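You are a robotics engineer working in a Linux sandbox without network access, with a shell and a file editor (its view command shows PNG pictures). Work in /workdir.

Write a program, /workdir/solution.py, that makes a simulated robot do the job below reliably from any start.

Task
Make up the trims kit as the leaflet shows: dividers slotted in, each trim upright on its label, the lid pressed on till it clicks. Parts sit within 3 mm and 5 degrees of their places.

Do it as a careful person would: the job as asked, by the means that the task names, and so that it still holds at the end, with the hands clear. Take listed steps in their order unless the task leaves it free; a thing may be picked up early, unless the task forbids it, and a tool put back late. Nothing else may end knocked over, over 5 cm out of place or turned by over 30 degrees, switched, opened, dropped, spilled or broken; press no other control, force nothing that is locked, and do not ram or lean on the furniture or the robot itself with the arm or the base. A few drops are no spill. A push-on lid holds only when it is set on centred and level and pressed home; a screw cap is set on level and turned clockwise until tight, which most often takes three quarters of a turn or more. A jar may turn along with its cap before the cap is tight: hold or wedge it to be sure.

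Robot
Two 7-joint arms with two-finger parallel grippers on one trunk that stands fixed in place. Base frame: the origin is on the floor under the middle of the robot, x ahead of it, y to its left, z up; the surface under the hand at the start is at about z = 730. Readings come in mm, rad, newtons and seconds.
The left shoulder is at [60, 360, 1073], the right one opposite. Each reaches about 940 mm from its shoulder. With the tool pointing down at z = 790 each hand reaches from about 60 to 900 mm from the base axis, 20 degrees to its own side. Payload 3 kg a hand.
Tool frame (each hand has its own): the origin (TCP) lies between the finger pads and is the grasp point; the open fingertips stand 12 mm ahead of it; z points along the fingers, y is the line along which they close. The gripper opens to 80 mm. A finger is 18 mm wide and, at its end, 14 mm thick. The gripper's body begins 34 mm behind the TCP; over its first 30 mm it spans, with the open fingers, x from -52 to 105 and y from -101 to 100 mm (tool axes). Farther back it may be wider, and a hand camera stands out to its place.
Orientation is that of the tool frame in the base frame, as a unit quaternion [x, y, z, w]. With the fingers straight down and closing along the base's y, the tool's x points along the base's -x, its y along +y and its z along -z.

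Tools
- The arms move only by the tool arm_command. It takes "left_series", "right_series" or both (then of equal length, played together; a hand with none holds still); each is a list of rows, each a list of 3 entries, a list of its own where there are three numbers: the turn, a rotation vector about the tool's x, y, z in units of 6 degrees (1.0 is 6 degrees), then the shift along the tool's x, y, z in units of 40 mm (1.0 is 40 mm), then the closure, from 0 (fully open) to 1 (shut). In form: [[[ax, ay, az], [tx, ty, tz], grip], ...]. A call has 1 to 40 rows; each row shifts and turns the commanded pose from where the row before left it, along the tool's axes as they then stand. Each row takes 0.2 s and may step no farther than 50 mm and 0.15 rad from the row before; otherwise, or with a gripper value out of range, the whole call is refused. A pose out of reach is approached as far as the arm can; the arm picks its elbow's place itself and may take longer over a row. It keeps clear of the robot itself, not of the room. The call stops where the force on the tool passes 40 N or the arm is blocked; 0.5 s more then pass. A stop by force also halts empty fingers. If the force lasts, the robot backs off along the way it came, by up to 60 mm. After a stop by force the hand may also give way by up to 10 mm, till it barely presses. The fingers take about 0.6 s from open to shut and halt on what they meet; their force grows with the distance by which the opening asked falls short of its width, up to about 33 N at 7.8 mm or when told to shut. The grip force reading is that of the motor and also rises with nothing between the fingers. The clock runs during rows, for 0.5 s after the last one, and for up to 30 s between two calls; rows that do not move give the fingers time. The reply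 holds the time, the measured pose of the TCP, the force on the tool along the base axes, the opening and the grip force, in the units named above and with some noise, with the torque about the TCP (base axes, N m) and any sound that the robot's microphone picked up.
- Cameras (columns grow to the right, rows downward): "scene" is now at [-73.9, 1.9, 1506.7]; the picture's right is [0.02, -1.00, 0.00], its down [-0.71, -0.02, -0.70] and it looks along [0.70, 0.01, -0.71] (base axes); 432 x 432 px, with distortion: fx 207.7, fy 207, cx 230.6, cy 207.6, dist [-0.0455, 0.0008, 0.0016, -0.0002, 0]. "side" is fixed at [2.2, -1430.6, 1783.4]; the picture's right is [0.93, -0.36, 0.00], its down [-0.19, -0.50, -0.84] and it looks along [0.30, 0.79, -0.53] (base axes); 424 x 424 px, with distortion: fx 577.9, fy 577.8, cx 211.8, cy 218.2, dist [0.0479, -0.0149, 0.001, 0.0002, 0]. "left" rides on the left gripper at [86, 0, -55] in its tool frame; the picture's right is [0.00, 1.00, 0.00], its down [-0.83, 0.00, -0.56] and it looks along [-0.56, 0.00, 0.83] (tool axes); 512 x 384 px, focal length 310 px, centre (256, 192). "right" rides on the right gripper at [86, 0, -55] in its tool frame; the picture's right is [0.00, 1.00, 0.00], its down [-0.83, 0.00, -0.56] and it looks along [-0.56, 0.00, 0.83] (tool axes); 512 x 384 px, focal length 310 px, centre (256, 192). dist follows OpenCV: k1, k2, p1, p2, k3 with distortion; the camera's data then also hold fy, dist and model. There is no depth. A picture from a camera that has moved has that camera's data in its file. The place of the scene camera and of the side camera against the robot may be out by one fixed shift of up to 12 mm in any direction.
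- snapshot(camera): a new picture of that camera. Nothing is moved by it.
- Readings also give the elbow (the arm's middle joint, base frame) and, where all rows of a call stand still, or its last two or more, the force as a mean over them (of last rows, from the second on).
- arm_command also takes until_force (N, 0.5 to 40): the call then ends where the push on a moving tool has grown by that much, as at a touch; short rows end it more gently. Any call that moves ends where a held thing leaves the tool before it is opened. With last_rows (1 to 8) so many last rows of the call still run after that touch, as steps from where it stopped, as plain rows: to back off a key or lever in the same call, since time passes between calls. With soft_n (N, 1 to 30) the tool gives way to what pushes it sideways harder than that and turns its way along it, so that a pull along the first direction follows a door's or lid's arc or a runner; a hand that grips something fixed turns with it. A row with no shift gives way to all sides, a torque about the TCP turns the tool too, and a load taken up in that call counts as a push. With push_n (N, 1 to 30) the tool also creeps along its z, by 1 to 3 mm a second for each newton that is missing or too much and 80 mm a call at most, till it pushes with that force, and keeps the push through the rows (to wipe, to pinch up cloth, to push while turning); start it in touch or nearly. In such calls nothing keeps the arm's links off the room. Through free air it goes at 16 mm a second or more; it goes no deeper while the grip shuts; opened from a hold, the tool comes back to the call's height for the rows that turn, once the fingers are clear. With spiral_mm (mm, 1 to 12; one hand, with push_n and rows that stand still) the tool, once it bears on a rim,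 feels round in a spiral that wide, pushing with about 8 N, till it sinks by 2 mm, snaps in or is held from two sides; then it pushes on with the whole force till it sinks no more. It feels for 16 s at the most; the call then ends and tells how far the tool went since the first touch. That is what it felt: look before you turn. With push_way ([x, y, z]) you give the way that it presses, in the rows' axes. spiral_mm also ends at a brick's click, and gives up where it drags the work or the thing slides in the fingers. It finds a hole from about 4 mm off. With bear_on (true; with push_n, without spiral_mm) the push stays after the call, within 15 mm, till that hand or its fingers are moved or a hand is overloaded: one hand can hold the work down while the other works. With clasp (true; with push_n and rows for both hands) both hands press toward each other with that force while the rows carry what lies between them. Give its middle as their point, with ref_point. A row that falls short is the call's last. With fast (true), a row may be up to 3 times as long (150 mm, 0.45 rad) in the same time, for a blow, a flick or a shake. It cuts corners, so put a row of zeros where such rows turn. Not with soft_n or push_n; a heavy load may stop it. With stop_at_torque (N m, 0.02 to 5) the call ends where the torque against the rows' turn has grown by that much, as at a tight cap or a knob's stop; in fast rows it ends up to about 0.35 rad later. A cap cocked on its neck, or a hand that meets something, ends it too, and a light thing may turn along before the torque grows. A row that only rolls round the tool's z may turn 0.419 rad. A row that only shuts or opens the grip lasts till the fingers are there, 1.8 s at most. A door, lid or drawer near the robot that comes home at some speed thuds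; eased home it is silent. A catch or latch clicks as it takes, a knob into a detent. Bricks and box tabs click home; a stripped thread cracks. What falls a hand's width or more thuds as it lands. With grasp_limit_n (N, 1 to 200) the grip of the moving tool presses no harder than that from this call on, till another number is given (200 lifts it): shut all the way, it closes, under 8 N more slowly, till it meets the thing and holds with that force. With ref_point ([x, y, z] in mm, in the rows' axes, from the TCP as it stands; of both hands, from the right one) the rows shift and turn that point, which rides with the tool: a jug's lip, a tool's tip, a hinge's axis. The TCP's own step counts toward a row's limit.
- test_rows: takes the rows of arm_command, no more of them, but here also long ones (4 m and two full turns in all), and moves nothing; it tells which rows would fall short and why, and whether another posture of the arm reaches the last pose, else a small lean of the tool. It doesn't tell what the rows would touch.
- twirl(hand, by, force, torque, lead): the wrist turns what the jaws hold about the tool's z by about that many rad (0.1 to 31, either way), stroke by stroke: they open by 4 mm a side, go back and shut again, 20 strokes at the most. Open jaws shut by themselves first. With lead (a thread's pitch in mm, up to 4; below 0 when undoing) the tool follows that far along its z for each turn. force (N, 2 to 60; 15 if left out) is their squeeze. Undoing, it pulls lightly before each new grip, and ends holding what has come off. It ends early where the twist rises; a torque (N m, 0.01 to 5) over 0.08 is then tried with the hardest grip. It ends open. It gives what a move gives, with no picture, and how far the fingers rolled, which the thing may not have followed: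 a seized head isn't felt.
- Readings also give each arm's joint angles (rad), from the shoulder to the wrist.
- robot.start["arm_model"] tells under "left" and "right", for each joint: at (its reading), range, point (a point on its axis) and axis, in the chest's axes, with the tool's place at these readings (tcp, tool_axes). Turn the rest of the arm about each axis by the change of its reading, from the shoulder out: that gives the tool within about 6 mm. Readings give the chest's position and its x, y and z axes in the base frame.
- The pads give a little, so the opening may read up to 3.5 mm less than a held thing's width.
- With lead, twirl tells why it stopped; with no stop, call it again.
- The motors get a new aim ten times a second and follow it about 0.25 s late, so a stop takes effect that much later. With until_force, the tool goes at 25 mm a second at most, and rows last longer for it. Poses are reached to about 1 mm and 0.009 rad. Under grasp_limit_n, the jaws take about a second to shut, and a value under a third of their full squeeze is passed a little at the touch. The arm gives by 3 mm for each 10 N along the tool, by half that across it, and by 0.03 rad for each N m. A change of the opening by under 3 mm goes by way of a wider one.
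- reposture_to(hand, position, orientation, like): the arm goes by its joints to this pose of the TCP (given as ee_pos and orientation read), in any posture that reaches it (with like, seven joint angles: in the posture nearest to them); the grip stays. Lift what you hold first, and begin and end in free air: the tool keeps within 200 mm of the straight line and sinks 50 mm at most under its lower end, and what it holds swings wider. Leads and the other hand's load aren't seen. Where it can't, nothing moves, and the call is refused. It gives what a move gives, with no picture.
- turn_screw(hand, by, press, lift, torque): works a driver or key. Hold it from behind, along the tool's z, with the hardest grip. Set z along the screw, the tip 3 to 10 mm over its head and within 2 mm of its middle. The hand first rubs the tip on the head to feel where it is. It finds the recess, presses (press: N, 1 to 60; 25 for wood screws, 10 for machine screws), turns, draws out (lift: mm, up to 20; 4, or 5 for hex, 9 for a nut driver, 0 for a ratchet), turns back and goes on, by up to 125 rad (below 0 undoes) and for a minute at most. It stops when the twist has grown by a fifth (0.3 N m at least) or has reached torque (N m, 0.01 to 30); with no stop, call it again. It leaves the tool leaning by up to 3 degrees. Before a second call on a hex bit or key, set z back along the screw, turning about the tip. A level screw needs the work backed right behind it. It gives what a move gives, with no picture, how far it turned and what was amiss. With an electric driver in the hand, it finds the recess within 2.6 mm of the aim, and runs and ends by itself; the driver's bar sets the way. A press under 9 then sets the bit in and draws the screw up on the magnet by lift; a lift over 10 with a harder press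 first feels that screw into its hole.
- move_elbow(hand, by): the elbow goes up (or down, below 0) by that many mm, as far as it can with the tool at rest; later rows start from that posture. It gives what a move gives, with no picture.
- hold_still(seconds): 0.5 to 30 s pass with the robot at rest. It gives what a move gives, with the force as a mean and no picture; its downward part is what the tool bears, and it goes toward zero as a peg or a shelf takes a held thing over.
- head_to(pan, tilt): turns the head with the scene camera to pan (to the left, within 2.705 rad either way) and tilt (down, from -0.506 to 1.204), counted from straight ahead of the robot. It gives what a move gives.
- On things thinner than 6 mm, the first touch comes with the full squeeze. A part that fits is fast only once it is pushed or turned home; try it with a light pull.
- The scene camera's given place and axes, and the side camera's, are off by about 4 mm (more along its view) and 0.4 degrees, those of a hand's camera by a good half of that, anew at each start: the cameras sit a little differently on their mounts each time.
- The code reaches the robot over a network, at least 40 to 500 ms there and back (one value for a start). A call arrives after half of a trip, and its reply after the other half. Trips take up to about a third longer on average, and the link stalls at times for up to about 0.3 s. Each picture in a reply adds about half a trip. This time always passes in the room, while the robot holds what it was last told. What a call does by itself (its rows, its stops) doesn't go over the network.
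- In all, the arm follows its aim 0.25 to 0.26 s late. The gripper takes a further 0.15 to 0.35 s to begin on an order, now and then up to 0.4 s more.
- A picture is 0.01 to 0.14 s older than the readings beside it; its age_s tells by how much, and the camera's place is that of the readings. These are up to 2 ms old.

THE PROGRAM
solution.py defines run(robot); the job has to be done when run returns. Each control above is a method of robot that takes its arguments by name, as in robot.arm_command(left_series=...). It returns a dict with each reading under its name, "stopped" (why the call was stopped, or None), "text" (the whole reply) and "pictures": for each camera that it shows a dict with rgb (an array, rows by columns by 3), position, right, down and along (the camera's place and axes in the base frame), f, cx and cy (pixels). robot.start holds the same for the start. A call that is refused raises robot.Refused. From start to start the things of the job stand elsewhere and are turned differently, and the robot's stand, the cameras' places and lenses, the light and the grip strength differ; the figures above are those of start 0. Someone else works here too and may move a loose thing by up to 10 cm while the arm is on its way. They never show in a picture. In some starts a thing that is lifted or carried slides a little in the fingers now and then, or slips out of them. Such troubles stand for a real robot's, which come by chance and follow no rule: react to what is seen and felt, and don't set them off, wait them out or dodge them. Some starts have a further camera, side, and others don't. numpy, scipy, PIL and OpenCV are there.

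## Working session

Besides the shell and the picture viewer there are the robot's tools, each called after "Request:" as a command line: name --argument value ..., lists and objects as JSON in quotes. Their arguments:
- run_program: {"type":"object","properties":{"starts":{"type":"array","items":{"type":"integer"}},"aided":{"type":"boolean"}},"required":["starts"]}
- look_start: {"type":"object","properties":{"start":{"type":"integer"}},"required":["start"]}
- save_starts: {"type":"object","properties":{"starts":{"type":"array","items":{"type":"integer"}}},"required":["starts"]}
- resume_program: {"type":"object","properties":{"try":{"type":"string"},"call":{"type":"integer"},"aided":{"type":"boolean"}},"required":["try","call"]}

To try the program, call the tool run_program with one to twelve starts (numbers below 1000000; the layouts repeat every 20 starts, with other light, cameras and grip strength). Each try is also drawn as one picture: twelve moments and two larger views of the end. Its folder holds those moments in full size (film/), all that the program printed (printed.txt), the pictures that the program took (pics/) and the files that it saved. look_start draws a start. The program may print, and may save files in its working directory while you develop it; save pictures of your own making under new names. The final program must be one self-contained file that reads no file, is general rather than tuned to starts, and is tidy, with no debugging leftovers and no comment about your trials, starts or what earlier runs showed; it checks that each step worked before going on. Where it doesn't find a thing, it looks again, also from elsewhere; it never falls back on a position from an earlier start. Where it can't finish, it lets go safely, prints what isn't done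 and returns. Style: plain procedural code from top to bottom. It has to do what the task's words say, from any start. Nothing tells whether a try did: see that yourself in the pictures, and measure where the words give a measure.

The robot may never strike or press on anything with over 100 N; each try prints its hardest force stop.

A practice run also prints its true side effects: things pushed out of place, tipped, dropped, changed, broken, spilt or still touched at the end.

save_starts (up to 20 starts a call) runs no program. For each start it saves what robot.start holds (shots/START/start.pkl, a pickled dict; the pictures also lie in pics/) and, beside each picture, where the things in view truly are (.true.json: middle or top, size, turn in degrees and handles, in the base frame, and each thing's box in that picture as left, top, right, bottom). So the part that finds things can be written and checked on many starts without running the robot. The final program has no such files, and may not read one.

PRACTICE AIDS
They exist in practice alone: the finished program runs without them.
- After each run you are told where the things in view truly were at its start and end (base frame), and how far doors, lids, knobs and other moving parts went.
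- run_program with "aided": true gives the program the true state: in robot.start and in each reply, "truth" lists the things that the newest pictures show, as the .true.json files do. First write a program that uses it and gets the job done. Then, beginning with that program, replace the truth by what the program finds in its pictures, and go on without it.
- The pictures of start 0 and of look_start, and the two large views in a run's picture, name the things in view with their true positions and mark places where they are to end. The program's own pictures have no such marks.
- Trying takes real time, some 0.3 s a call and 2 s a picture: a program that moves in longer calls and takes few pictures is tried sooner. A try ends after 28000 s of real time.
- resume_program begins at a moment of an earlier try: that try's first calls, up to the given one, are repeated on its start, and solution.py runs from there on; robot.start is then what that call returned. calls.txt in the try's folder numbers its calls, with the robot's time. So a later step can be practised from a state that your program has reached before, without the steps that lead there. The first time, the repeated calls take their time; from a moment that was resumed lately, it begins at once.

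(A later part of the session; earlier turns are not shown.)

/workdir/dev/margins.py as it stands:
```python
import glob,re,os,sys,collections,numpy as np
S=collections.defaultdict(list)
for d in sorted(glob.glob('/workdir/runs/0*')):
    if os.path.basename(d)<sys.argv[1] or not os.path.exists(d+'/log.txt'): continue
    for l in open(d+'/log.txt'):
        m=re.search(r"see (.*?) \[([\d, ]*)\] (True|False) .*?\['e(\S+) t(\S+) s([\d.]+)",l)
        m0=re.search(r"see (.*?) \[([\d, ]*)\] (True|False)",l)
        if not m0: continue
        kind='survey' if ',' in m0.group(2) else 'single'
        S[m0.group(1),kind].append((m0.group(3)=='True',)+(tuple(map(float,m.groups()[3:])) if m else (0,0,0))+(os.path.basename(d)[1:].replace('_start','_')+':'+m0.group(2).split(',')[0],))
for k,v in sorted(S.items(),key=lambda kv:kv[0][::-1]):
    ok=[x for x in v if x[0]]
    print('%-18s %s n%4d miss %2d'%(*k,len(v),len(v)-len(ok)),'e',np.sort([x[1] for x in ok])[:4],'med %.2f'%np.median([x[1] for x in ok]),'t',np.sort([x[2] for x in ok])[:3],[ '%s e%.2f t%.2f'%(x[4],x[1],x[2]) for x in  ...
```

Request:
run_program --starts '[128,127,130,131,132,133,134,135]' --aided true

```text
start 128: the program ran to its end; ended at 823 s after 508 calls; force stops 0; side effects: none; picture: runs/042_start128/film.png
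truly, at the start (base frame, mm): trims case middle [638.0, -134.0, 756.0], turned -94.0 degrees; long divider middle [558.0, -455.0, 758.0], turned -90.0 degrees; short divider middle [591.0, -395.0, 758.0], turned -90.0 degrees; short divider middle [621.0, -515.0, 758.0], turned -90.0 degrees; short divider middle [651.0, -395.0, 758.0], turned -90.0 degrees; small white spool middle [450.0, -36.0, 749.0], turned -66.0 degrees; small red spool middle [548.0, 128.0, 757.0], turned 157.0 degrees; small blue spool middle [749.0, 116.0, 757.0], turned -76.0 degrees; needle tube middle [737.0, 355.0, 749.0], turned -150.0 degrees; elastic roll middle [428.0, 327.0, 745.0], turned 52.0 degrees; size label roll middle [785.0, -196.0, 745.0], turned -34.0 degrees; orange button pot middle [771.0, 178.0, 756.0], turned 65.0 degrees; press stud tin middle [479.0, -127.0, 744.0], turned -55.0 degrees; trims case lid middle [751.0, -455.0, 752.0], turned -90.0 degrees; small pink spool middle [562.0, 206.0, 757.0], turned -90.0 degrees; trims kit parts board middle [667.0, 171.0, 734.0], turned -90.0 degrees
truly, at the end (base frame, mm): trims case middle [632.0, -138.0, 756.0], turned -95.0 degrees; long divider middle [633.0, -138.0, 756.0], turned -95.0 degrees; short divider middle [638.0, -77.0, 756.0], turned -5.0 degrees; short divider middle [632.0, -138.0, 756.0], turned -5.0 degrees; short divider middle [628.0, -199.0, 756.0], turned 176.0 degrees; small white spool middle [674.0, -50.0, 755.0], turned -95.0 degrees; small red spool middle [669.0, -111.0, 755.0], turned 113.0 degrees; small blue spool middle [663.0, -171.0, 755.0], turned -119.0 degrees; needle tube middle [657.0, -231.0, 755.0], turned 150.0 degrees; elastic roll middle [606.0, -44.0, 751.0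], turned 42.0 degrees; size label roll middle [601.0, -105.0, 751.0], turned -19.0 degrees; orange button pot middle [597.0, -166.0, 754.0], turned 70.0 degrees; press stud tin middle [592.0, -227.0, 750.0], turned -84.0 degrees; trims case lid middle [632.0, -138.0, 789.0], turned -95.0 degrees; trims kit parts board middle [683.0, -455.0, 740.0], turned -90.0 degrees; purple button pot middle [637.0, 273.0, 756.0], turned -90.0 degrees
the short divider slipped out of the fingers; trying again
the fingers did not close on the short divider; trying again
the fingers did not close on the short divider; trying again
The kit is made up and the lid has clicked on.

start 127: the program ran to its end; ended at 674 s after 400 calls; force stops 1, the hardest at 40 N; side effects: none; picture: runs/042_start127/film.png
truly, at the start (base frame, mm): trims case middle [643.0, -93.0, 756.0], turned -82.0 degrees; long divider middle [558.0, -405.0, 758.0], turned -90.0 degrees; short divider middle [591.0, -345.0, 758.0], turned -90.0 degrees; short divider middle [621.0, -465.0, 758.0], turned -90.0 degrees; short divider middle [651.0, -345.0, 758.0], turned -90.0 degrees; small white spool middle [564.0, 47.0, 744.0], turned 7.0 degrees; small red spool middle [489.0, 393.0, 749.0], turned -19.0 degrees; small blue spool middle [741.0, 134.0, 757.0], turned -171.0 degrees; needle tube middle [501.0, -95.0, 749.0], turned -67.0 degrees; elastic roll middle [552.0, 182.0, 753.0], turned 102.0 degrees; size label roll middle [444.0, -194.0, 745.0], turned 40.0 degrees; orange button pot middle [431.0, 125.0, 748.0], turned 1.0 degrees; press stud tin middle [623.0, 258.0, 752.0], turned -94.0 degrees; trims case lid middle [751.0, -405.0, 752.0], turned -90.0 degrees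; small pink spool middle [578.0, 259.0, 757.0], turned -90.0 degrees; purple button pot middle [653.0, 327.0, 756.0], turned -90.0 degrees
truly, at the end (base frame, mm): trims case middle [642.0, -96.0, 756.0], turned -82.0 degrees; long divider middle [643.0, -96.0, 756.0], turned -82.0 degrees; short divider middle [635.0, -36.0, 756.0], turned -172.0 degrees; short divider middle [643.0, -96.0, 756.0], turned 8.0 degrees; short divider middle [651.0, -156.0, 756.0], turned -172.0 degrees; small white spool middle [663.0, 0.0, 755.0], turned 138.0 degrees; small red spool middle [672.0, -60.0, 755.0], turned -16.0 degrees; small blue spool middle [680.0, -122.0, 755.0], turned -153.0 degrees; needle tube middle [689.0, -182.0, 755.0], turned -84.0 degrees; elastic roll middle [598.0, -10.0, 751.0], turned 54.0 degrees; size label roll middle [606.0, -70.0, 751.0], turned 24.0 degrees; orange button pot middle [613.0, -130.0, 754.0], turned -46.0 degrees; press stud tin middle [621.0, -191.0, 750.0], turned -106.0 degrees; trims case lid middle [642.0, -96.0, 789.0], turned -82.0 degrees; trims kit parts board middle [683.0, -405.0, 740.0], turned -90.0 degrees; purple button pot middle [653.0, 327.0, 756.0], turned -90.0 degrees
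The kit is made up and the lid has clicked on.

start 130: the program ran to its end; ended at 720 s after 397 calls; force stops 0; side effects: none; picture: runs/042_start130/film.png
truly, at the start (base frame, mm): trims case middle [531.0, 1.0, 756.0], turned -19.0 degrees; long divider middle [558.0, -305.0, 758.0], turned -90.0 degrees; short divider middle [591.0, -245.0, 758.0], turned -90.0 degrees; short divider middle [621.0, -365.0, 758.0], turned -90.0 degrees; short divider middle [651.0, -245.0, 758.0], turned -90.0 degrees; small white spool middle [580.0, 512.0, 749.0], turned -173.0 degrees; small red spool middle [779.0, 395.0, 757.0], turned -101.0 degrees; small blue spool middle [785.0, 327.0, 757.0], turned -16.0 degrees; needle tube middle [471.0, 402.0, 749.0], turned 39.0 degrees; elastic roll middle [749.0, 267.0, 753.0], turned 113.0 degrees; size label roll middle [715.0, -87.0, 745.0], turned 164.0 degrees; orange button pot middle [417.0, 235.0, 748.0], turned 89.0 degrees; press stud tin middle [592.0, 239.0, 752.0], turned -122.0 degrees; trims case lid middle [794.0, -429.0, 749.0], turned -107.0 degrees; small pink spool middle [578.0, 359.0, 757.0], turned -90.0 degrees; purple button pot middle [653.0, 427.0, 756.0], turned -90.0 degrees
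truly, at the end (base frame, mm): trims case middle [530.0, 0.0, 756.0], turned -18.0 degrees; long divider middle [531.0, 0.0, 756.0], turned -18.0 degrees; short divider middle [473.0, 20.0, 756.0], turned -108.0 degrees; short divider middle [530.0, 1.0, 756.0], turned -109.0 degrees; short divider middle [589.0, -19.0, 756.0], turned -108.0 degrees; small white spool middle [454.0, 60.0, 755.0], turned 160.0 degrees; small red spool middle [511.0, 41.0, 755.0], turned -113.0 degrees; small blue spool middle [570.0, 23.0, 755.0], turned -30.0 degrees; needle tube middle [628.0, 1.0, 755.0], turned 12.0 degrees; elastic roll middle [433.0, -3.0, 751.0], turned 127.0 degrees; size label roll middle [491.0, -22.0, 751.0], turned -134.0 degrees; orange button pot middle [549.0, -42.0, 754.0], turned 91.0 degrees; press stud tin middle [606.0, -61.0, 750.0], turned -120.0 degrees; trims case lid middle [530.0, 0.0, 789.0], turned -18.0 degrees; small pink spool middle [578.0, 359.0, 757.0], turned -90.0 degrees; purple button pot middle [653.0, 427.0, 756.0], turned -90.0 degrees
the elastic roll slipped out of the fingers; trying again
The kit is made up and the lid has clicked on.

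start 131: the program ran to its end; ended at 588 s after 363 calls; force stops 0; side effects: none; picture: runs/042_start131/film.png
truly, at the start (base frame, mm): trims case middle [489.0, -190.0, 756.0], turned -22.0 degrees; long divider middle [558.0, -505.0, 758.0], turned -90.0 degrees; short divider middle [591.0, -445.0, 758.0], turned -90.0 degrees; short divider middle [621.0, -565.0, 758.0], turned -90.0 degrees; short divider middle [651.0, -445.0, 758.0], turned -90.0 degrees; small white spool middle [517.0, 306.0, 749.0], turned 8.0 degrees; small red spool middle [620.0, 304.0, 749.0], turned -118.0 degrees; small blue spool middle [470.0, 40.0, 749.0], turned 118.0 degrees; needle tube middle [612.0, 99.0, 757.0], turned 32.0 degrees; elastic roll middle [814.0, 180.0, 753.0], turned -78.0 degrees; size label roll middle [463.0, -37.0, 745.0], turned 102.0 degrees; orange button pot middle [779.0, -155.0, 748.0], turned -12.0 degrees; press stud tin middle [780.0, 49.0, 752.0], turned -85.0 degrees; trims case lid middle [751.0, -505.0, 752.0], turned -90.0 degrees; purple button pot middle [653.0, 227.0, 756.0], turned -90.0 degrees; small pink spool middle [578.0, 159.0, 757.0], turned -90.0 degrees
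truly, at the end (base frame, mm): trims case middle [483.0, -192.0, 756.0], turned -22.0 degrees; long divider middle [483.0, -191.0, 756.0], turned -22.0 degrees; short divider middle [427.0, -169.0, 756.0], turned -112.0 degrees; short divider middle [483.0, -192.0, 756.0], turned -112.0 degrees; short divider middle [540.0, -214.0, 756.0], turned -112.0 degrees; small white spool middle [411.0, -126.0, 755.0], turned 8.0 degrees; small red spool middle [467.0, -150.0, 755.0], turned -135.0 degrees; small blue spool middle [523.0, -172.0, 755.0], turned 45.0 degrees; needle tube middle [580.0, -196.0, 755.0], turned -24.0 degrees; elastic roll middle [385.0, -188.0, 751.0], turned -94.0 degrees; size label roll middle [442.0, -212.0, 751.0], turned 44.0 degrees; orange button pot middle [499.0, -234.0, 754.0], turned -24.0 degrees; press stud tin middle [555.0, -258.0, 750.0], turned -157.0 degrees; trims case lid middle [483.0, -192.0, 789.0], turned -22.0 degrees; trims kit parts board middle [683.0, -505.0, 740.0], turned -90.0 degrees; purple button pot middle [653.0, 227.0, 756.0], turned -90.0 degrees
The kit is made up and the lid has clicked on.

start 132: the program ran to its end; ended at 711 s after 433 calls; force stops 0; side effects: none; picture: runs/042_start132/film.png
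truly, at the start (base frame, mm): trims case middle [714.0, -157.0, 756.0], turned 79.0 degrees; long divider middle [608.0, -455.0, 758.0], turned -90.0 degrees; short divider middle [641.0, -395.0, 758.0], turned -90.0 degrees; short divider middle [671.0, -515.0, 758.0], turned -90.0 degrees; short divider middle [701.0, -395.0, 758.0], turned -90.0 degrees; small white spool middle [468.0, 194.0, 749.0], turned 76.0 degrees; small red spool middle [519.0, 82.0, 749.0], turned -18.0 degrees; small blue spool middle [705.0, 122.0, 757.0], turned -46.0 degrees; needle tube middle [594.0, -45.0, 749.0], turned -177.0 degrees; elastic roll middle [840.0, -4.0, 745.0], turned -83.0 degrees; size label roll middle [459.0, 53.0, 745.0], turned -141.0 degrees; orange button pot middle [570.0, 356.0, 748.0], turned 4.0 degrees; press stud tin middle [863.0, 208.0, 752.0], turned 128.0 degrees; trims case lid middle [801.0, -455.0, 752.0], turned -90.0 degrees; small pink spool middle [628.0, 209.0, 757.0], turned -90.0 degrees; trims kit parts board middle [733.0, -455.0, 740.0], turned -90.0 degrees
truly, at the end (base frame, mm): trims case middle [709.0, -159.0, 756.0], turned 80.0 degrees; long divider middle [709.0, -158.0, 756.0], turned -100.0 degrees; short divider middle [699.0, -219.0, 756.0], turned -10.0 degrees; short divider middle [709.0, -158.0, 756.0], turned -10.0 degrees; short divider middle [719.0, -98.0, 756.0], turned -10.0 degrees; small white spool middle [660.0, -244.0, 755.0], turned 27.0 degrees; small red spool middle [671.0, -184.0, 755.0], turned -62.0 degrees; small blue spool middle [681.0, -123.0, 755.0], turned -47.0 degrees; needle tube middle [692.0, -63.0, 755.0], turned 148.0 degrees; elastic roll middle [727.0, -255.0, 751.0], turned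 -129.0 degrees; size label roll middle [737.0, -195.0, 751.0], turned 170.0 degrees; orange button pot middle [747.0, -134.0, 754.0], turned -42.0 degrees; press stud tin middle [759.0, -75.0, 750.0], turned 109.0 degrees; trims case lid middle [709.0, -159.0, 789.0], turned -100.0 degrees; trims kit parts board middle [733.0, -455.0, 740.0], turned -90.0 degrees; purple button pot middle [703.0, 277.0, 756.0], turned -90.0 degrees
the orange button pot slipped out of the fingers; trying again
The kit is made up and the lid has clicked on.

start 133: the program ran to its end; ended at 696 s after 426 calls; force stops 0; side effects: none; picture: runs/042_start133/film.png
truly, at the start (base frame, mm): trims case middle [658.0, 11.0, 756.0], turned -38.0 degrees; long divider middle [558.0, -305.0, 758.0], turned -90.0 degrees; short divider middle [591.0, -245.0, 758.0], turned -90.0 degrees; short divider middle [621.0, -365.0, 758.0], turned -90.0 degrees; short divider middle [651.0, -245.0, 758.0], turned -90.0 degrees; small white spool middle [724.0, 147.0, 744.0], turned -14.0 degrees; small red spool middle [644.0, 564.0, 749.0], turned -135.0 degrees; small blue spool middle [365.0, 233.0, 749.0], turned 165.0 degrees; needle tube middle [696.0, 309.0, 757.0], turned -73.0 degrees; elastic roll middle [739.0, 426.0, 753.0], turned -167.0 degrees; size label roll middle [472.0, 132.0, 745.0], turned -20.0 degrees; orange button pot middle [483.0, 192.0, 748.0], turned -82.0 degrees; press stud tin middle [451.0, 289.0, 744.0], turned -167.0 degrees; trims case lid middle [814.0, -372.0, 750.0], turned -159.0 degrees; small pink spool middle [578.0, 359.0, 757.0], turned -90.0 degrees; purple button pot middle [653.0, 427.0, 756.0], turned -90.0 degrees
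truly, at the end (base frame, mm): trims case middle [654.0, 9.0, 756.0], turned -38.0 degrees; long divider middle [655.0, 9.0, 756.0], turned -38.0 degrees; short divider middle [607.0, 47.0, 756.0], turned -128.0 degrees; short divider middle [655.0, 9.0, 756.0], turned -128.0 degrees; short divider middle [703.0, -28.0, 756.0], turned -128.0 degrees; small white spool middle [602.0, 92.0, 755.0], turned 88.0 degrees; small red spool middle [650.0, 54.0, 755.0], turned 178.0 degrees; small blue spool middle [698.0, 17.0, 755.0], turned 163.0 degrees; needle tube middle [748.0, -20.0, 755.0], turned -111.0 degrees; elastic roll middle [561.0, 38.0, 751.0], turned 160.0 degrees; size label roll middle [611.0, 1.0, 751.0], turned -23.0 degrees; orange button pot middle [659.0, -36.0, 754.0], turned -84.0 degrees; press stud tin middle [706.0, -74.0, 750.0], turned 176.0 degrees; trims case lid middle [654.0, 9.0, 789.0], turned -38.0 degrees; small pink spool middle [578.0, 359.0, 757.0], turned -90.0 degrees; purple button pot middle [653.0, 427.0, 756.0], turned -90.0 degrees
the fingers did not close on the needle tube; trying again
The kit is made up and the lid has clicked on.

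start 134: the program ran to its end; ended at 577 s after 373 calls; force stops 0; side effects: none; picture: runs/042_start134/film.png
truly, at the start (base frame, mm): trims case middle [724.0, 82.0, 756.0], turned 37.0 degrees; long divider middle [612.0, -295.0, 758.0], turned -91.0 degrees; short divider middle [646.0, -235.0, 758.0], turned -91.0 degrees; short divider middle [675.0, -356.0, 758.0], turned -91.0 degrees; short divider middle [706.0, -236.0, 758.0], turned -91.0 degrees; small white spool middle [877.0, 304.0, 757.0], turned 137.0 degrees; small red spool middle [521.0, 204.0, 749.0], turned -125.0 degrees; small blue spool middle [807.0, 362.0, 757.0], turned -56.0 degrees; needle tube middle [590.0, 572.0, 749.0], turned -3.0 degrees; elastic roll middle [453.0, 258.0, 745.0], turned -11.0 degrees; size label roll middle [497.0, 33.0, 745.0], turned -41.0 degrees; orange button pot middle [398.0, 298.0, 748.0], turned 91.0 degrees; press stud tin middle [716.0, 312.0, 752.0], turned -14.0 degrees; trims case lid middle [805.0, -297.0, 752.0], turned -91.0 degrees; small pink spool middle [628.0, 409.0, 757.0], turned -90.0 degrees; trims kit parts board middle [733.0, 375.0, 734.0], turned -90.0 degrees
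truly, at the end (base frame, mm): trims case middle [620.0, -40.0, 756.0], turned 38.0 degrees; long divider middle [620.0, -40.0, 756.0], turned -142.0 degrees; short divider middle [571.0, -78.0, 756.0], turned -52.0 degrees; short divider middle [620.0, -41.0, 756.0], turned -52.0 degrees; short divider middle [668.0, -3.0, 756.0], turned -52.0 degrees; small white spool middle [527.0, -70.0, 755.0], turned 93.0 degrees; small red spool middle [576.0, -33.0, 755.0], turned -152.0 degrees; small blue spool middle [624.0, 4.0, 755.0], turned -114.0 degrees; needle tube middle [670.0, 43.0, 755.0], turned -90.0 degrees; elastic roll middle [568.0, -124.0, 751.0], turned -55.0 degrees; size label roll middle [617.0, -86.0, 751.0], turned -55.0 degrees; orange button pot middle [665.0, -49.0, 754.0], turned 47.0 degrees; press stud tin middle [713.0, -11.0, 750.0], turned -57.0 degrees; trims case lid middle [620.0, -40.0, 789.0], turned -142.0 degrees; small pink spool middle [628.0, 409.0, 757.0], turned -90.0 degrees; blue jersey middle [491.0, -740.0, 752.0]
The kit is made up and the lid has clicked on.

start 135: the program ran to its end; ended at 732 s after 366 calls; force stops 0; side effects: none; picture: runs/042_start135/film.png
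truly, at the start (base frame, mm): trims case middle [458.0, -80.0, 756.0], turned 22.0 degrees; long divider middle [558.0, -355.0, 758.0], turned -90.0 degrees; short divider middle [591.0, -295.0, 758.0], turned -90.0 degrees; short divider middle [621.0, -415.0, 758.0], turned -90.0 degrees; short divider middle [651.0, -295.0, 758.0], turned -90.0 degrees; small white spool middle [471.0, 232.0, 749.0], turned 25.0 degrees; small red spool middle [565.0, 223.0, 757.0], turned 145.0 degrees; small blue spool middle [795.0, -19.0, 749.0], turned 134.0 degrees; needle tube middle [666.0, -122.0, 749.0], turned 95.0 degrees; elastic roll middle [519.0, 152.0, 745.0], turned 97.0 degrees; size label roll middle [785.0, 75.0, 745.0], turned -62.0 degrees; orange button pot middle [773.0, -81.0, 748.0], turned -18.0 degrees; press stud tin middle [726.0, -173.0, 744.0], turned -2.0 degrees; trims case lid middle [775.0, -413.0, 752.0], turned 100.0 degrees; trims kit parts board middle [683.0, 275.0, 734.0], turned -90.0 degrees; small pink spool middle [578.0, 309.0, 757.0], turned -90.0 degrees
truly, at the end (base frame, mm): trims case middle [456.0, -83.0, 756.0], turned 22.0 degrees; long divider middle [455.0, -83.0, 756.0], turned -158.0 degrees; short divider middle [398.0, -106.0, 756.0], turned -68.0 degrees; short divider middle [455.0, -83.0, 756.0], turned -68.0 degrees; short divider middle [512.0, -61.0, 756.0], turned -68.0 degrees; small white spool middle [358.0, -85.0, 755.0], turned -18.0 degrees; small red spool middle [414.0, -62.0, 755.0], turned 86.0 degrees; small blue spool middle [472.0, -41.0, 755.0], turned 75.0 degrees; needle tube middle [529.0, -18.0, 755.0], turned 81.0 degrees; elastic roll middle [382.0, -148.0, 751.0], turned 52.0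 degrees; size label roll middle [440.0, -125.0, 751.0], turned -151.0 degrees; orange button pot middle [496.0, -103.0, 754.0], turned -2.0 degrees; press stud tin middle [553.0, -81.0, 750.0], turned -1.0 degrees; trims case lid middle [456.0, -83.0, 789.0], turned 22.0 degrees; small pink spool middle [578.0, 309.0, 757.0], turned -90.0 degrees; purple button pot middle [653.0, 377.0, 756.0], turned -90.0 degrees
The kit is made up and the lid has clicked on.
```

```bash
cd /workdir && grep -H "RESULT\|mount" runs/042*/log.txt | cut -c1-260; python3 dev/margins.py 042 | tail -30; cat dev/tl.sh
```

```text
runs/042_start127/log.txt:   60  mount True {'left': [-2.36, 1.34, -0.02, -0.16, -0.05, 0.05], 'right': [-0.94, 0.65, 0.09, 0.07, 0.15, 0.03]} [643.2 -93.  756. ]
runs/042_start127/log.txt:  673  RESULT OK [(1.7, 0, 'elastic roll'), (1.6, 0, 'size label roll'), (1.5, 0, 'needle tube')] tilt 0
runs/042_start128/log.txt:   54  mount True {'left': [3.9, 2.05, -1.18, -0.0, 0.01, -0.02], 'right': [-5.45, 1.88, 5.86, 0.05, 0.17, 0.1]} [ 637.6 -134.2  756. ]
runs/042_start128/log.txt:  823  RESULT OK [(1.9, 0, 'needle tube'), (1.3, 0, 'white spool'), (1.2, 0, 'short divider')] tilt 0
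runs/042_start130/log.txt:   64  mount True {'left': [3.35, -0.53, -0.16, 0.09, -0.15, -0.21], 'right': [1.43, -0.09, 1.0, -0.08, 0.42, 0.18]} [530.8   1.2 756. ]
runs/042_start130/log.txt:  719  RESULT OK [(2.3, 0, 'needle tube'), (1.2, 0, 'short divider'), (1.1, 0, 'short divider')] tilt 0
runs/042_start131/log.txt:   57  mount True {'left': [-4.26, -1.72, 0.55, 0.06, -0.17, 0.01], 'right': [1.78, 0.05, -5.4, -0.01, -0.08, 0.02]} [ 488.6 -190.3  756. ]
runs/042_start131/log.txt:  587  RESULT OK [(1.7, 0, 'needle tube'), (1.5, 0, 'elastic roll'), (1.0, 0, 'long divider')] tilt 0
runs/042_start132/log.txt:   59  mount True {'left': [-0.77, -1.78, 2.3, 0.06, 0.1, -0.09], 'right': [0.19, -0.57, 1.35, 0.18, 0.14, 0.09]} [ 714.4 -157.2  756. ]
runs/042_start132/log.txt:  711  RESULT OK [(1.1, 0, 'short divider'), (1.0, 0, 'short divider'), (1.0, 0, 'red spool')] tilt 0
runs/042_start133/log.txt:   60  mount True {'left': [-2.59, 0.84, 0.23, 0.13, 0.25, 0.28], 'right': [-0.54, -0.9, -1.86, 0.05, -0.08, 0.08]} [658.   10.5 756. ]
runs/042_start133/log.txt:  696  RESULT OK [(1.8, 0, 'size label roll'), (1.5, 0, 'short divider'), (1.5, 0, 'orange button pot')] tilt 0
runs/042_start134/log.txt:   55  mount True {'left': [-1.22, -0.68, -2.11, 0.03, 0.11, -0.04], 'right': [-3.63, 0.97, 2.45, -0.01, -0.01, 0.08]} [723.9  81.9 756. ]
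runs/042_start134/log.txt:  577  RESULT OK [(1.6, 0, 'needle tube'), (1.6, 0, 'blue spool'), (1.2, 0, 'red spool')] tilt 0
runs/042_start135/log.txt:   72  mount True {'left': [3.29, -1.24, -3.97, 0.06, 0.04, -0.03], 'right': [-0.61, 0.63, -3.43, 0.08, 0.12, -0.07]} [458.2 -79.4 756. ]
runs/042_start135/log.txt:  731  RESULT OK [(1.4, 0, 'short divider'), (1.4, 0, 'red spool'), (1.1, 0, 'elastic roll')] tilt 0
blue spool         single n  10 miss  0 e [0.74 0.76 0.77 0.81] med 0.84 t [0.47 0.5  0.62] []
case               single n 192 miss  0 e [0.47 0.51 0.53 0.54] med 0.67 t [0.32 0.32 0.32] []
elastic roll       single n  11 miss  0 e [0.82 0.95 0.96 1.01] med 1.08 t [0.58 0.59 0.59] []
lid                single n   8 miss  0 e [0.6  0.62 0.64 0.64] med 0.65 t [0.66 0.78 0.79] []
long divider       single n   8 miss  0 e [0.7  0.77 0.79 0.85] med 0.85 t [0.47 0.47 0.61] []
needle tube        single n  12 miss  0 e [0.74 0.8  0.82 0.82] med 0.88 t [0.46 0.47 0.53] []
orange button pot  single n  11 miss  0 e [0.62 0.65 0.65 0.65] med 0.67 t [0.39 0.42 0.44] []
press stud tin     single n  10 miss  0 e [0.57 0.61 0.61 0.62] med 0.62 t [0.4  0.44 0.49] []
red spool          single n   8 miss  0 e [0.77 0.84 0.85 0.86] med 0.86 t [0.56 0.6  0.62] []
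short divider      single n  24 miss  0 e [0.56 0.57 0.57 0.58] med 0.66 t [0.46 0.48 0.53] []
size label roll    single n   8 miss  0 e [0.87 0.88 0.89 0.93] med 0.95 t [0.51 0.67 0.68] []
white spool        single n  15 miss  0 e [0.72 0.82 0.84 0.85] med 0.89 t [0.51 0.53 0.53] []
blue spool         survey n   8 miss  0 e [0.74 0.78 0.81 0.83] med 0.84 t [0.39 0.48 0.64] []
board              survey n  16 miss  0 e [0.78 0.79 0.79 0.84] med 0.96 t [0.66 0.67 0.67] []
case               survey n   4 miss  0 e [0.59 0.6  0.62 0.66] med 0.61 t [0.34 0.34 0.35] []
elastic roll       survey n   8 miss  0 e [0.83 0.85 0.85 0.92] med 0.94 t [0.6  0.62 0.62] []
leaflet            survey n  16 miss  0 e [0.67 0.74 0.75 0.76] med 0.93 t [0.33 0.34 0.34] []
lid                survey n   8 miss  0 e [0.59 0.63 0.63 0.65] med 0.67 t [0.76 0.79 0.79] []
needle tube        survey n   8 miss  0 e [0.69 0.7  0.75 0.77] med 0.78 t [0.51 0.53 0.54] []
orange button pot  survey n   8 miss  0 e [0.61 0.61 0.63 0.7 ] med 0.71 t [0.51 0.58 0.58] []
pink spool         survey n   8 miss  0 e [0.74 0.75 0.79 0.83] med 0.84 t [0.62 0.69 0.7 ] []
press stud tin     survey n   8 miss  0 e [0.63 0.65 0.65 0.67] med 0.68 t [0.53 0.6  0.66] []
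purple button pot  survey n   8 miss  0 e [0.69 0.71 0.73 0.73] med 0.74 t [0.62 0.65 0.68] []
red spool          survey n   8 miss  0 e [0.75 0.8  0.81 0.83] med 0.85 t [0.58 0.59 0.61] []
size label roll    survey n   8 miss  0 e [0.86 0.87 0.89 0.9 ] med 0.91 t [0.68 0.74 0.74] []
white spool        survey n   8 miss  0 e [0.73 0.73 0.76 0.77] med 0.79 t [0.49 0.5  0.57] []
#!/bin/sh
awk -v t=${2:-60} -v u=${3:-9999} '$1>=t && $1<=u' /workdir/runs/$1/log.txt | grep -vE "see case|JOINTS|REPOSTURE" | sed -E "s/cpu [0-9]+ wall [0-9]+//; s/array//; s/, ''//g; s/\['(e[^']*)'[^]]*\]/\1/; s/ +/ /g" | cut -c1-170
```

```bash
cd /workdir && grep -n "PRINT" runs/042*/log.txt | cut -c1-200; grep -n -B6 -A6 "passed\|40 N" runs/042_start127/log.txt | cut -c1-260 | head -60
```

```text
runs/042_start127/log.txt:199:  673  PRINT The kit is made up and the lid has clicked on.
runs/042_start128/log.txt:52:  196  PRINT the short divider slipped out of the fingers; trying again
runs/042_start128/log.txt:60:  237  PRINT the fingers did not close on the short divider; trying again
runs/042_start128/log.txt:82:  314  PRINT the fingers did not close on the short divider; trying again
runs/042_start128/log.txt:232:  823  PRINT The kit is made up and the lid has clicked on.
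runs/042_start130/log.txt:142:  609  PRINT the elastic roll slipped out of the fingers; trying again
runs/042_start130/log.txt:183:  719  PRINT The kit is made up and the lid has clicked on.
runs/042_start131/log.txt:169:  587  PRINT The kit is made up and the lid has clicked on.
runs/042_start132/log.txt:120:  476  PRINT the orange button pot slipped out of the fingers; trying again
runs/042_start132/log.txt:202:  711  PRINT The kit is made up and the lid has clicked on.
runs/042_start133/log.txt:62:  270  PRINT the fingers did not close on the needle tube; trying again
runs/042_start133/log.txt:207:  696  PRINT The kit is made up and the lid has clicked on.
runs/042_start134/log.txt:179:  577  PRINT The kit is made up and the lid has clicked on.
runs/042_start135/log.txt:173:  731  PRINT The kit is made up and the lid has clicked on.
189-  638   see lid [61] True [ 750.9 -405.3  752. ] tilt 0 yaw 90.2 ['e0.64 t0.79 s0.38', 'e0.61 t0.80 s0.38'] ERR [-0.1 -0.3  0. ] tilt 0 yaw -90.0
190-  638   plan 390 ('right', array([ 750.9, -405.3,  763.5]), 'lean 0 gap 32 cost 0', '', '', '')
191-  650   held lid  15.6 [ 0.1 -0.  12.3] pitch -0.0
192-  655   inhand 62 TRUE [-0.8  0.3 -0.3] tilt 0
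193-  655   see case [62] True [642.3 -95.6 756. ] tilt 0 yaw -82.4 ['e0.60 t0.36 s0.39'] ERR [0.3 0.4 0. ] tilt 0 yaw -82.0
194-  659   stop right [642.0, -95.8, 802.3] [0.0, 0.5, -0.5] gap 15.6
195:  662   REPLY ['heard: snap', 'stopped in row 16 (right hand): the force on the tool passed its limit at 40 N (the readings are from after the stop); the commanded pose is now the measured one']
196-  662   stop right [642.3, -95.7, 797.8] [-0.8, -0.6, 0.3] gap 15.6
197-  666   let go [642.3 -95.7 797.8] gap 15.6 -> 40.0 [-0.8, -0.6, 0.3]
198-  673  RESULT OK [(1.7, 0, 'elastic roll'), (1.6, 0, 'size label roll'), (1.5, 0, 'needle tube')] tilt 0
199-  673  PRINT The kit is made up and the lid has clicked on.
```

```bash
cd /workdir && sh dev/tl.sh 042_start128 180 420; echo; sh dev/tl.sh 042_start133 240 310
```

```text
 184 see short divider [25] True [ 651.3 -395.4 758. ] tilt 0 yaw 90.1 e0.66 t0.68 s0.61 ERR [ 0.3 -0.4 0. ] tilt 0 yaw -90.0
 184 plan 4 ('right', ([ 651.4, -408.9, 773. ]), 'lean 0 gap 11 cost 7')
 193 held short divider 2.8 [-13.4 -0. 14.8] pitch 0.1
 193 REPLY ['stopped in row 10 (right hand): the held thing left the tool; the commanded pose is now the measured one']
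 193 stop right [635.8, -318.3, 835.1] [-1.2, 0.5, 0.5] gap 0.0
 196 PRINT the short divider slipped out of the fingers; trying again
 196 SLOT_DIVIDER short divider 
 196 RETRIEVE short divider 
 210 dropped [26, 27, 28] 120 (([ 628.9, -371.7, 746.4]), 'e1.12 t0.46 s1.85 tilt 109', 'ERR [-22.1 23.3 -11.6] tilt 0 yaw -90.0')
 210 dropped_in (([ 628.9, -371.7, 746.4]), 'e1.12 t0.46 s1.85 tilt 109', 'ERR [-22.1 23.3 -11.6] tilt 0 yaw -90.0')
 210 plan 376 ('right', ([ 627.6, -319.7, 758.9]), 'lean 9 gap 53 cost 79', 'endwise', 'onward')
 225 stop right [628.1, -320.3, 756.5] [0.1, -0.2, 0.7] gap 53.3
 237 PRINT the fingers did not close on the short divider; trying again
 237 SLOT_DIVIDER short divider 
 237 RETRIEVE short divider 
 250 dropped [29, 30, 31] 120 (([ 622.6, -371.7, 739.8]), 'e1.11 t0.59 s2.13 tilt 90', 'ERR [-28.4 23.3 -18.2] tilt 0 yaw -90.0')
 250 dropped_in (([ 622.6, -371.7, 739.8]), 'e1.11 t0.59 s2.13 tilt 90', 'ERR [-28.4 23.3 -18.2] tilt 0 yaw -90.0')
 250 plan 248 ('right', ([ 622.7, -385.3, 755.7]), 'lean 0 gap 54 cost 150', 'endwise')
 263 stop right [623.0, -385.5, 750.3] [-0.2, 0.2, 0.0] gap 54.1
 268 held short divider ENDWISE 39.0 [13.8 -0. 10.5] pitch -52.6
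 268 SET_DOWN 
 270 inhand 32 TRUE [ 0.4 -0.3 -0. ] tilt 90
 270 plan 126 ('right', ([ 436.9, -252. , 745.5]), 'lean 0 gap 60 cost -139')
 274 inhand 33 TRUE [-0.1 -0.3 0.9] tilt 90
 276 stop right [437.5, -253.3, 742.4] [0.0, -0.2, 0.7] gap 39.0
 278 let go [ 437.5 -253.3 742.4] gap 39.0 -> 60.0 [0.0, -0.2, 0.7]
 282 SLOT_DIVIDER short divider 
 282 RETRIEVE short divider 
 297 dropped [34, 35, 36] 120 (([ 429.5, -241.2, 731.5]), 'e1.18 t0.61 s2.13 tilt 90', 'ERR [-161.5 153.8 -26.5] tilt 0 yaw -90.0')
 297 dropped_in (([ 429.5, -241.2, 731.5]), 'e1.18 t0.61 s2.13 tilt 90', 'ERR [-161.5 153.8 -26.5] tilt 0 yaw -90.0')
 297 plan 248 ('right', ([ 403.8, -196.1, 747.6]), 'lean 0 gap 54 cost 66', 'endwise', 'onward')
 308 stop right [404.1, -195.9, 745.4] [0.3, -0.4, 1.3] gap 54.1
 314 PRINT the fingers did not close on the short divider; trying again
 314 SLOT_DIVIDER short divider 
 314 RETRIEVE short divider 
 330 dropped [37, 38, 39] 120 (([ 440.4, -153.2, 731.7]), 'e1.14 t0.65 s2.10 tilt 89', 'ERR [-192.6 -16.2 -24.3] tilt 0 yaw -4.0')
 330 dropped_in (([ 440.4, -153.2, 731.7]), 'e1.14 t0.65 s2.10 tilt 89', 'ERR [-192.6 -16.2 -24.3] tilt 0 yaw -4.0')
 330 plan 248 ('right', ([ 414.3, -108.2, 747.6]), 'lean 1 gap 54 cost 66', 'endwise', 'onward')
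 341 stop right [415.0, -107.9, 742.9] [-0.6, -0.5, 0.1] gap 53.5
 346 held short divider ENDWISE 39.1 [-51.4 -0. 11.5] pitch 165.8
 346 HAND_OVER short divider 
 369 let go [591.6 -7.7 909. ] gap 39.1 -> 60.0 [0.5, -0.6, -0.3]
 387 inhand 40 TRUE [ 1. -0.4 0.6] tilt 0
 394 stop left [599.0, -196.1, 770.0] [-0.3, -0.4, -0.2] gap 2.6
 397 let go [ 599. -196.1 770. ] gap 2.6 -> 12.0 [-0.3, -0.4, -0.2]
 401 PLACE_TRIM needle tube 
 401 plan 2496 ('left', ([737.2, 354.9, 758. ]), 'lean 0 gap 42 cost 100')
 407 see needle tube [41] True [737. 354.7 749.5] tilt 0 yaw 64.0 e0.82 t0.64 s0.81 ERR [-0. -0.3 0.5] tilt 0 yaw -150.0
 407 plan 2496 ('left', ([737. , 354.7, 758. ]), 'lean 0 gap 42 cost 100')
 418 held needle tube 23.2 [ 0.2 -0. 8.9] pitch 0.2
 418 SET_DOWN 
 419 inhand 42 [ 0.2 -0. 8.9] pitch 0.2 SEEN [ 0. -0.1 -0.1] -1.7 m1.06 gap 23.2 TRUE [ 0.2 0.2 -0.2] tilt 0
 419 plan 144 ('left', ([430.1, 89.9, 758.4]), 'lean 0 gap 44 cost -47')

 242 fingertips [675.7 -61.2 776. ] 775.5
 244 PLACE_TRIM needle tube 
 251 plan 2496 ('left', ([695.9, 309.5, 775.5]), 'lean 0 gap 42 cost 0', 'direct')
 256 see needle tube [28] True [696.3 309.1 757.5] tilt 0 yaw -118.4 e1.00 t0.55 s0.81 ERR [0.3 0.1 0.5] tilt 0 yaw -73.0
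 256 plan 2496 ('left', ([696.3, 309.1, 775.5]), 'lean 0 gap 42 cost 0', 'direct')
 270 PRINT the fingers did not close on the needle tube; trying again
 270 PLACE_TRIM needle tube 
 270 plan 2496 ('left', ([696.3, 309.1, 775.5]), 'lean 0 gap 42 cost 0', 'direct')
 273 see needle tube [29] True [626.1 340.1 757.5] tilt 0 yaw -8.1 e0.74 t0.47 s0.49 ERR [0.1 0.1 0.5] tilt 0 yaw -80.0
 273 plan 2496 ('left', ([626.1, 340.1, 775.5]), 'lean 0 gap 42 cost 0', 'direct')
 279 see needle tube [30] True [626.2 340.4 757.5] tilt 0 yaw -8.1 e0.97 t0.53 s0.81 ERR [0.2 0.4 0.5] tilt 0 yaw -80.0
 279 plan 2496 ('left', ([626.2, 340.4, 775.5]), 'lean 0 gap 42 cost 0', 'direct')
 292 held needle tube 23.1 [ 0.6 -0. 18.2] pitch 0.1
 296 inhand 31 [ 0.6 -0. 18.2] pitch 0.1 SEEN [ 0.2 0.4 -0.5] -1.4 m1.19 gap 23.1 TRUE [ 0.8 -0.2 -0.1] tilt 1
 306 let go [747. -20.6 774.2] gap 23.1 -> 29.7 [0.0, -0.4, 0.9]
 310 off needle tube [32] [ 0.5 -0.1 0. ] ERR [0.2 0.1 0.5] tilt 0 yaw -111.0
 310 PLACE_TRIM blue spool 
 310 plan 2496 ('left', ([365.7, 233.4, 768.9]), 'lean 0 gap 46 cost 0', 'direct')
```

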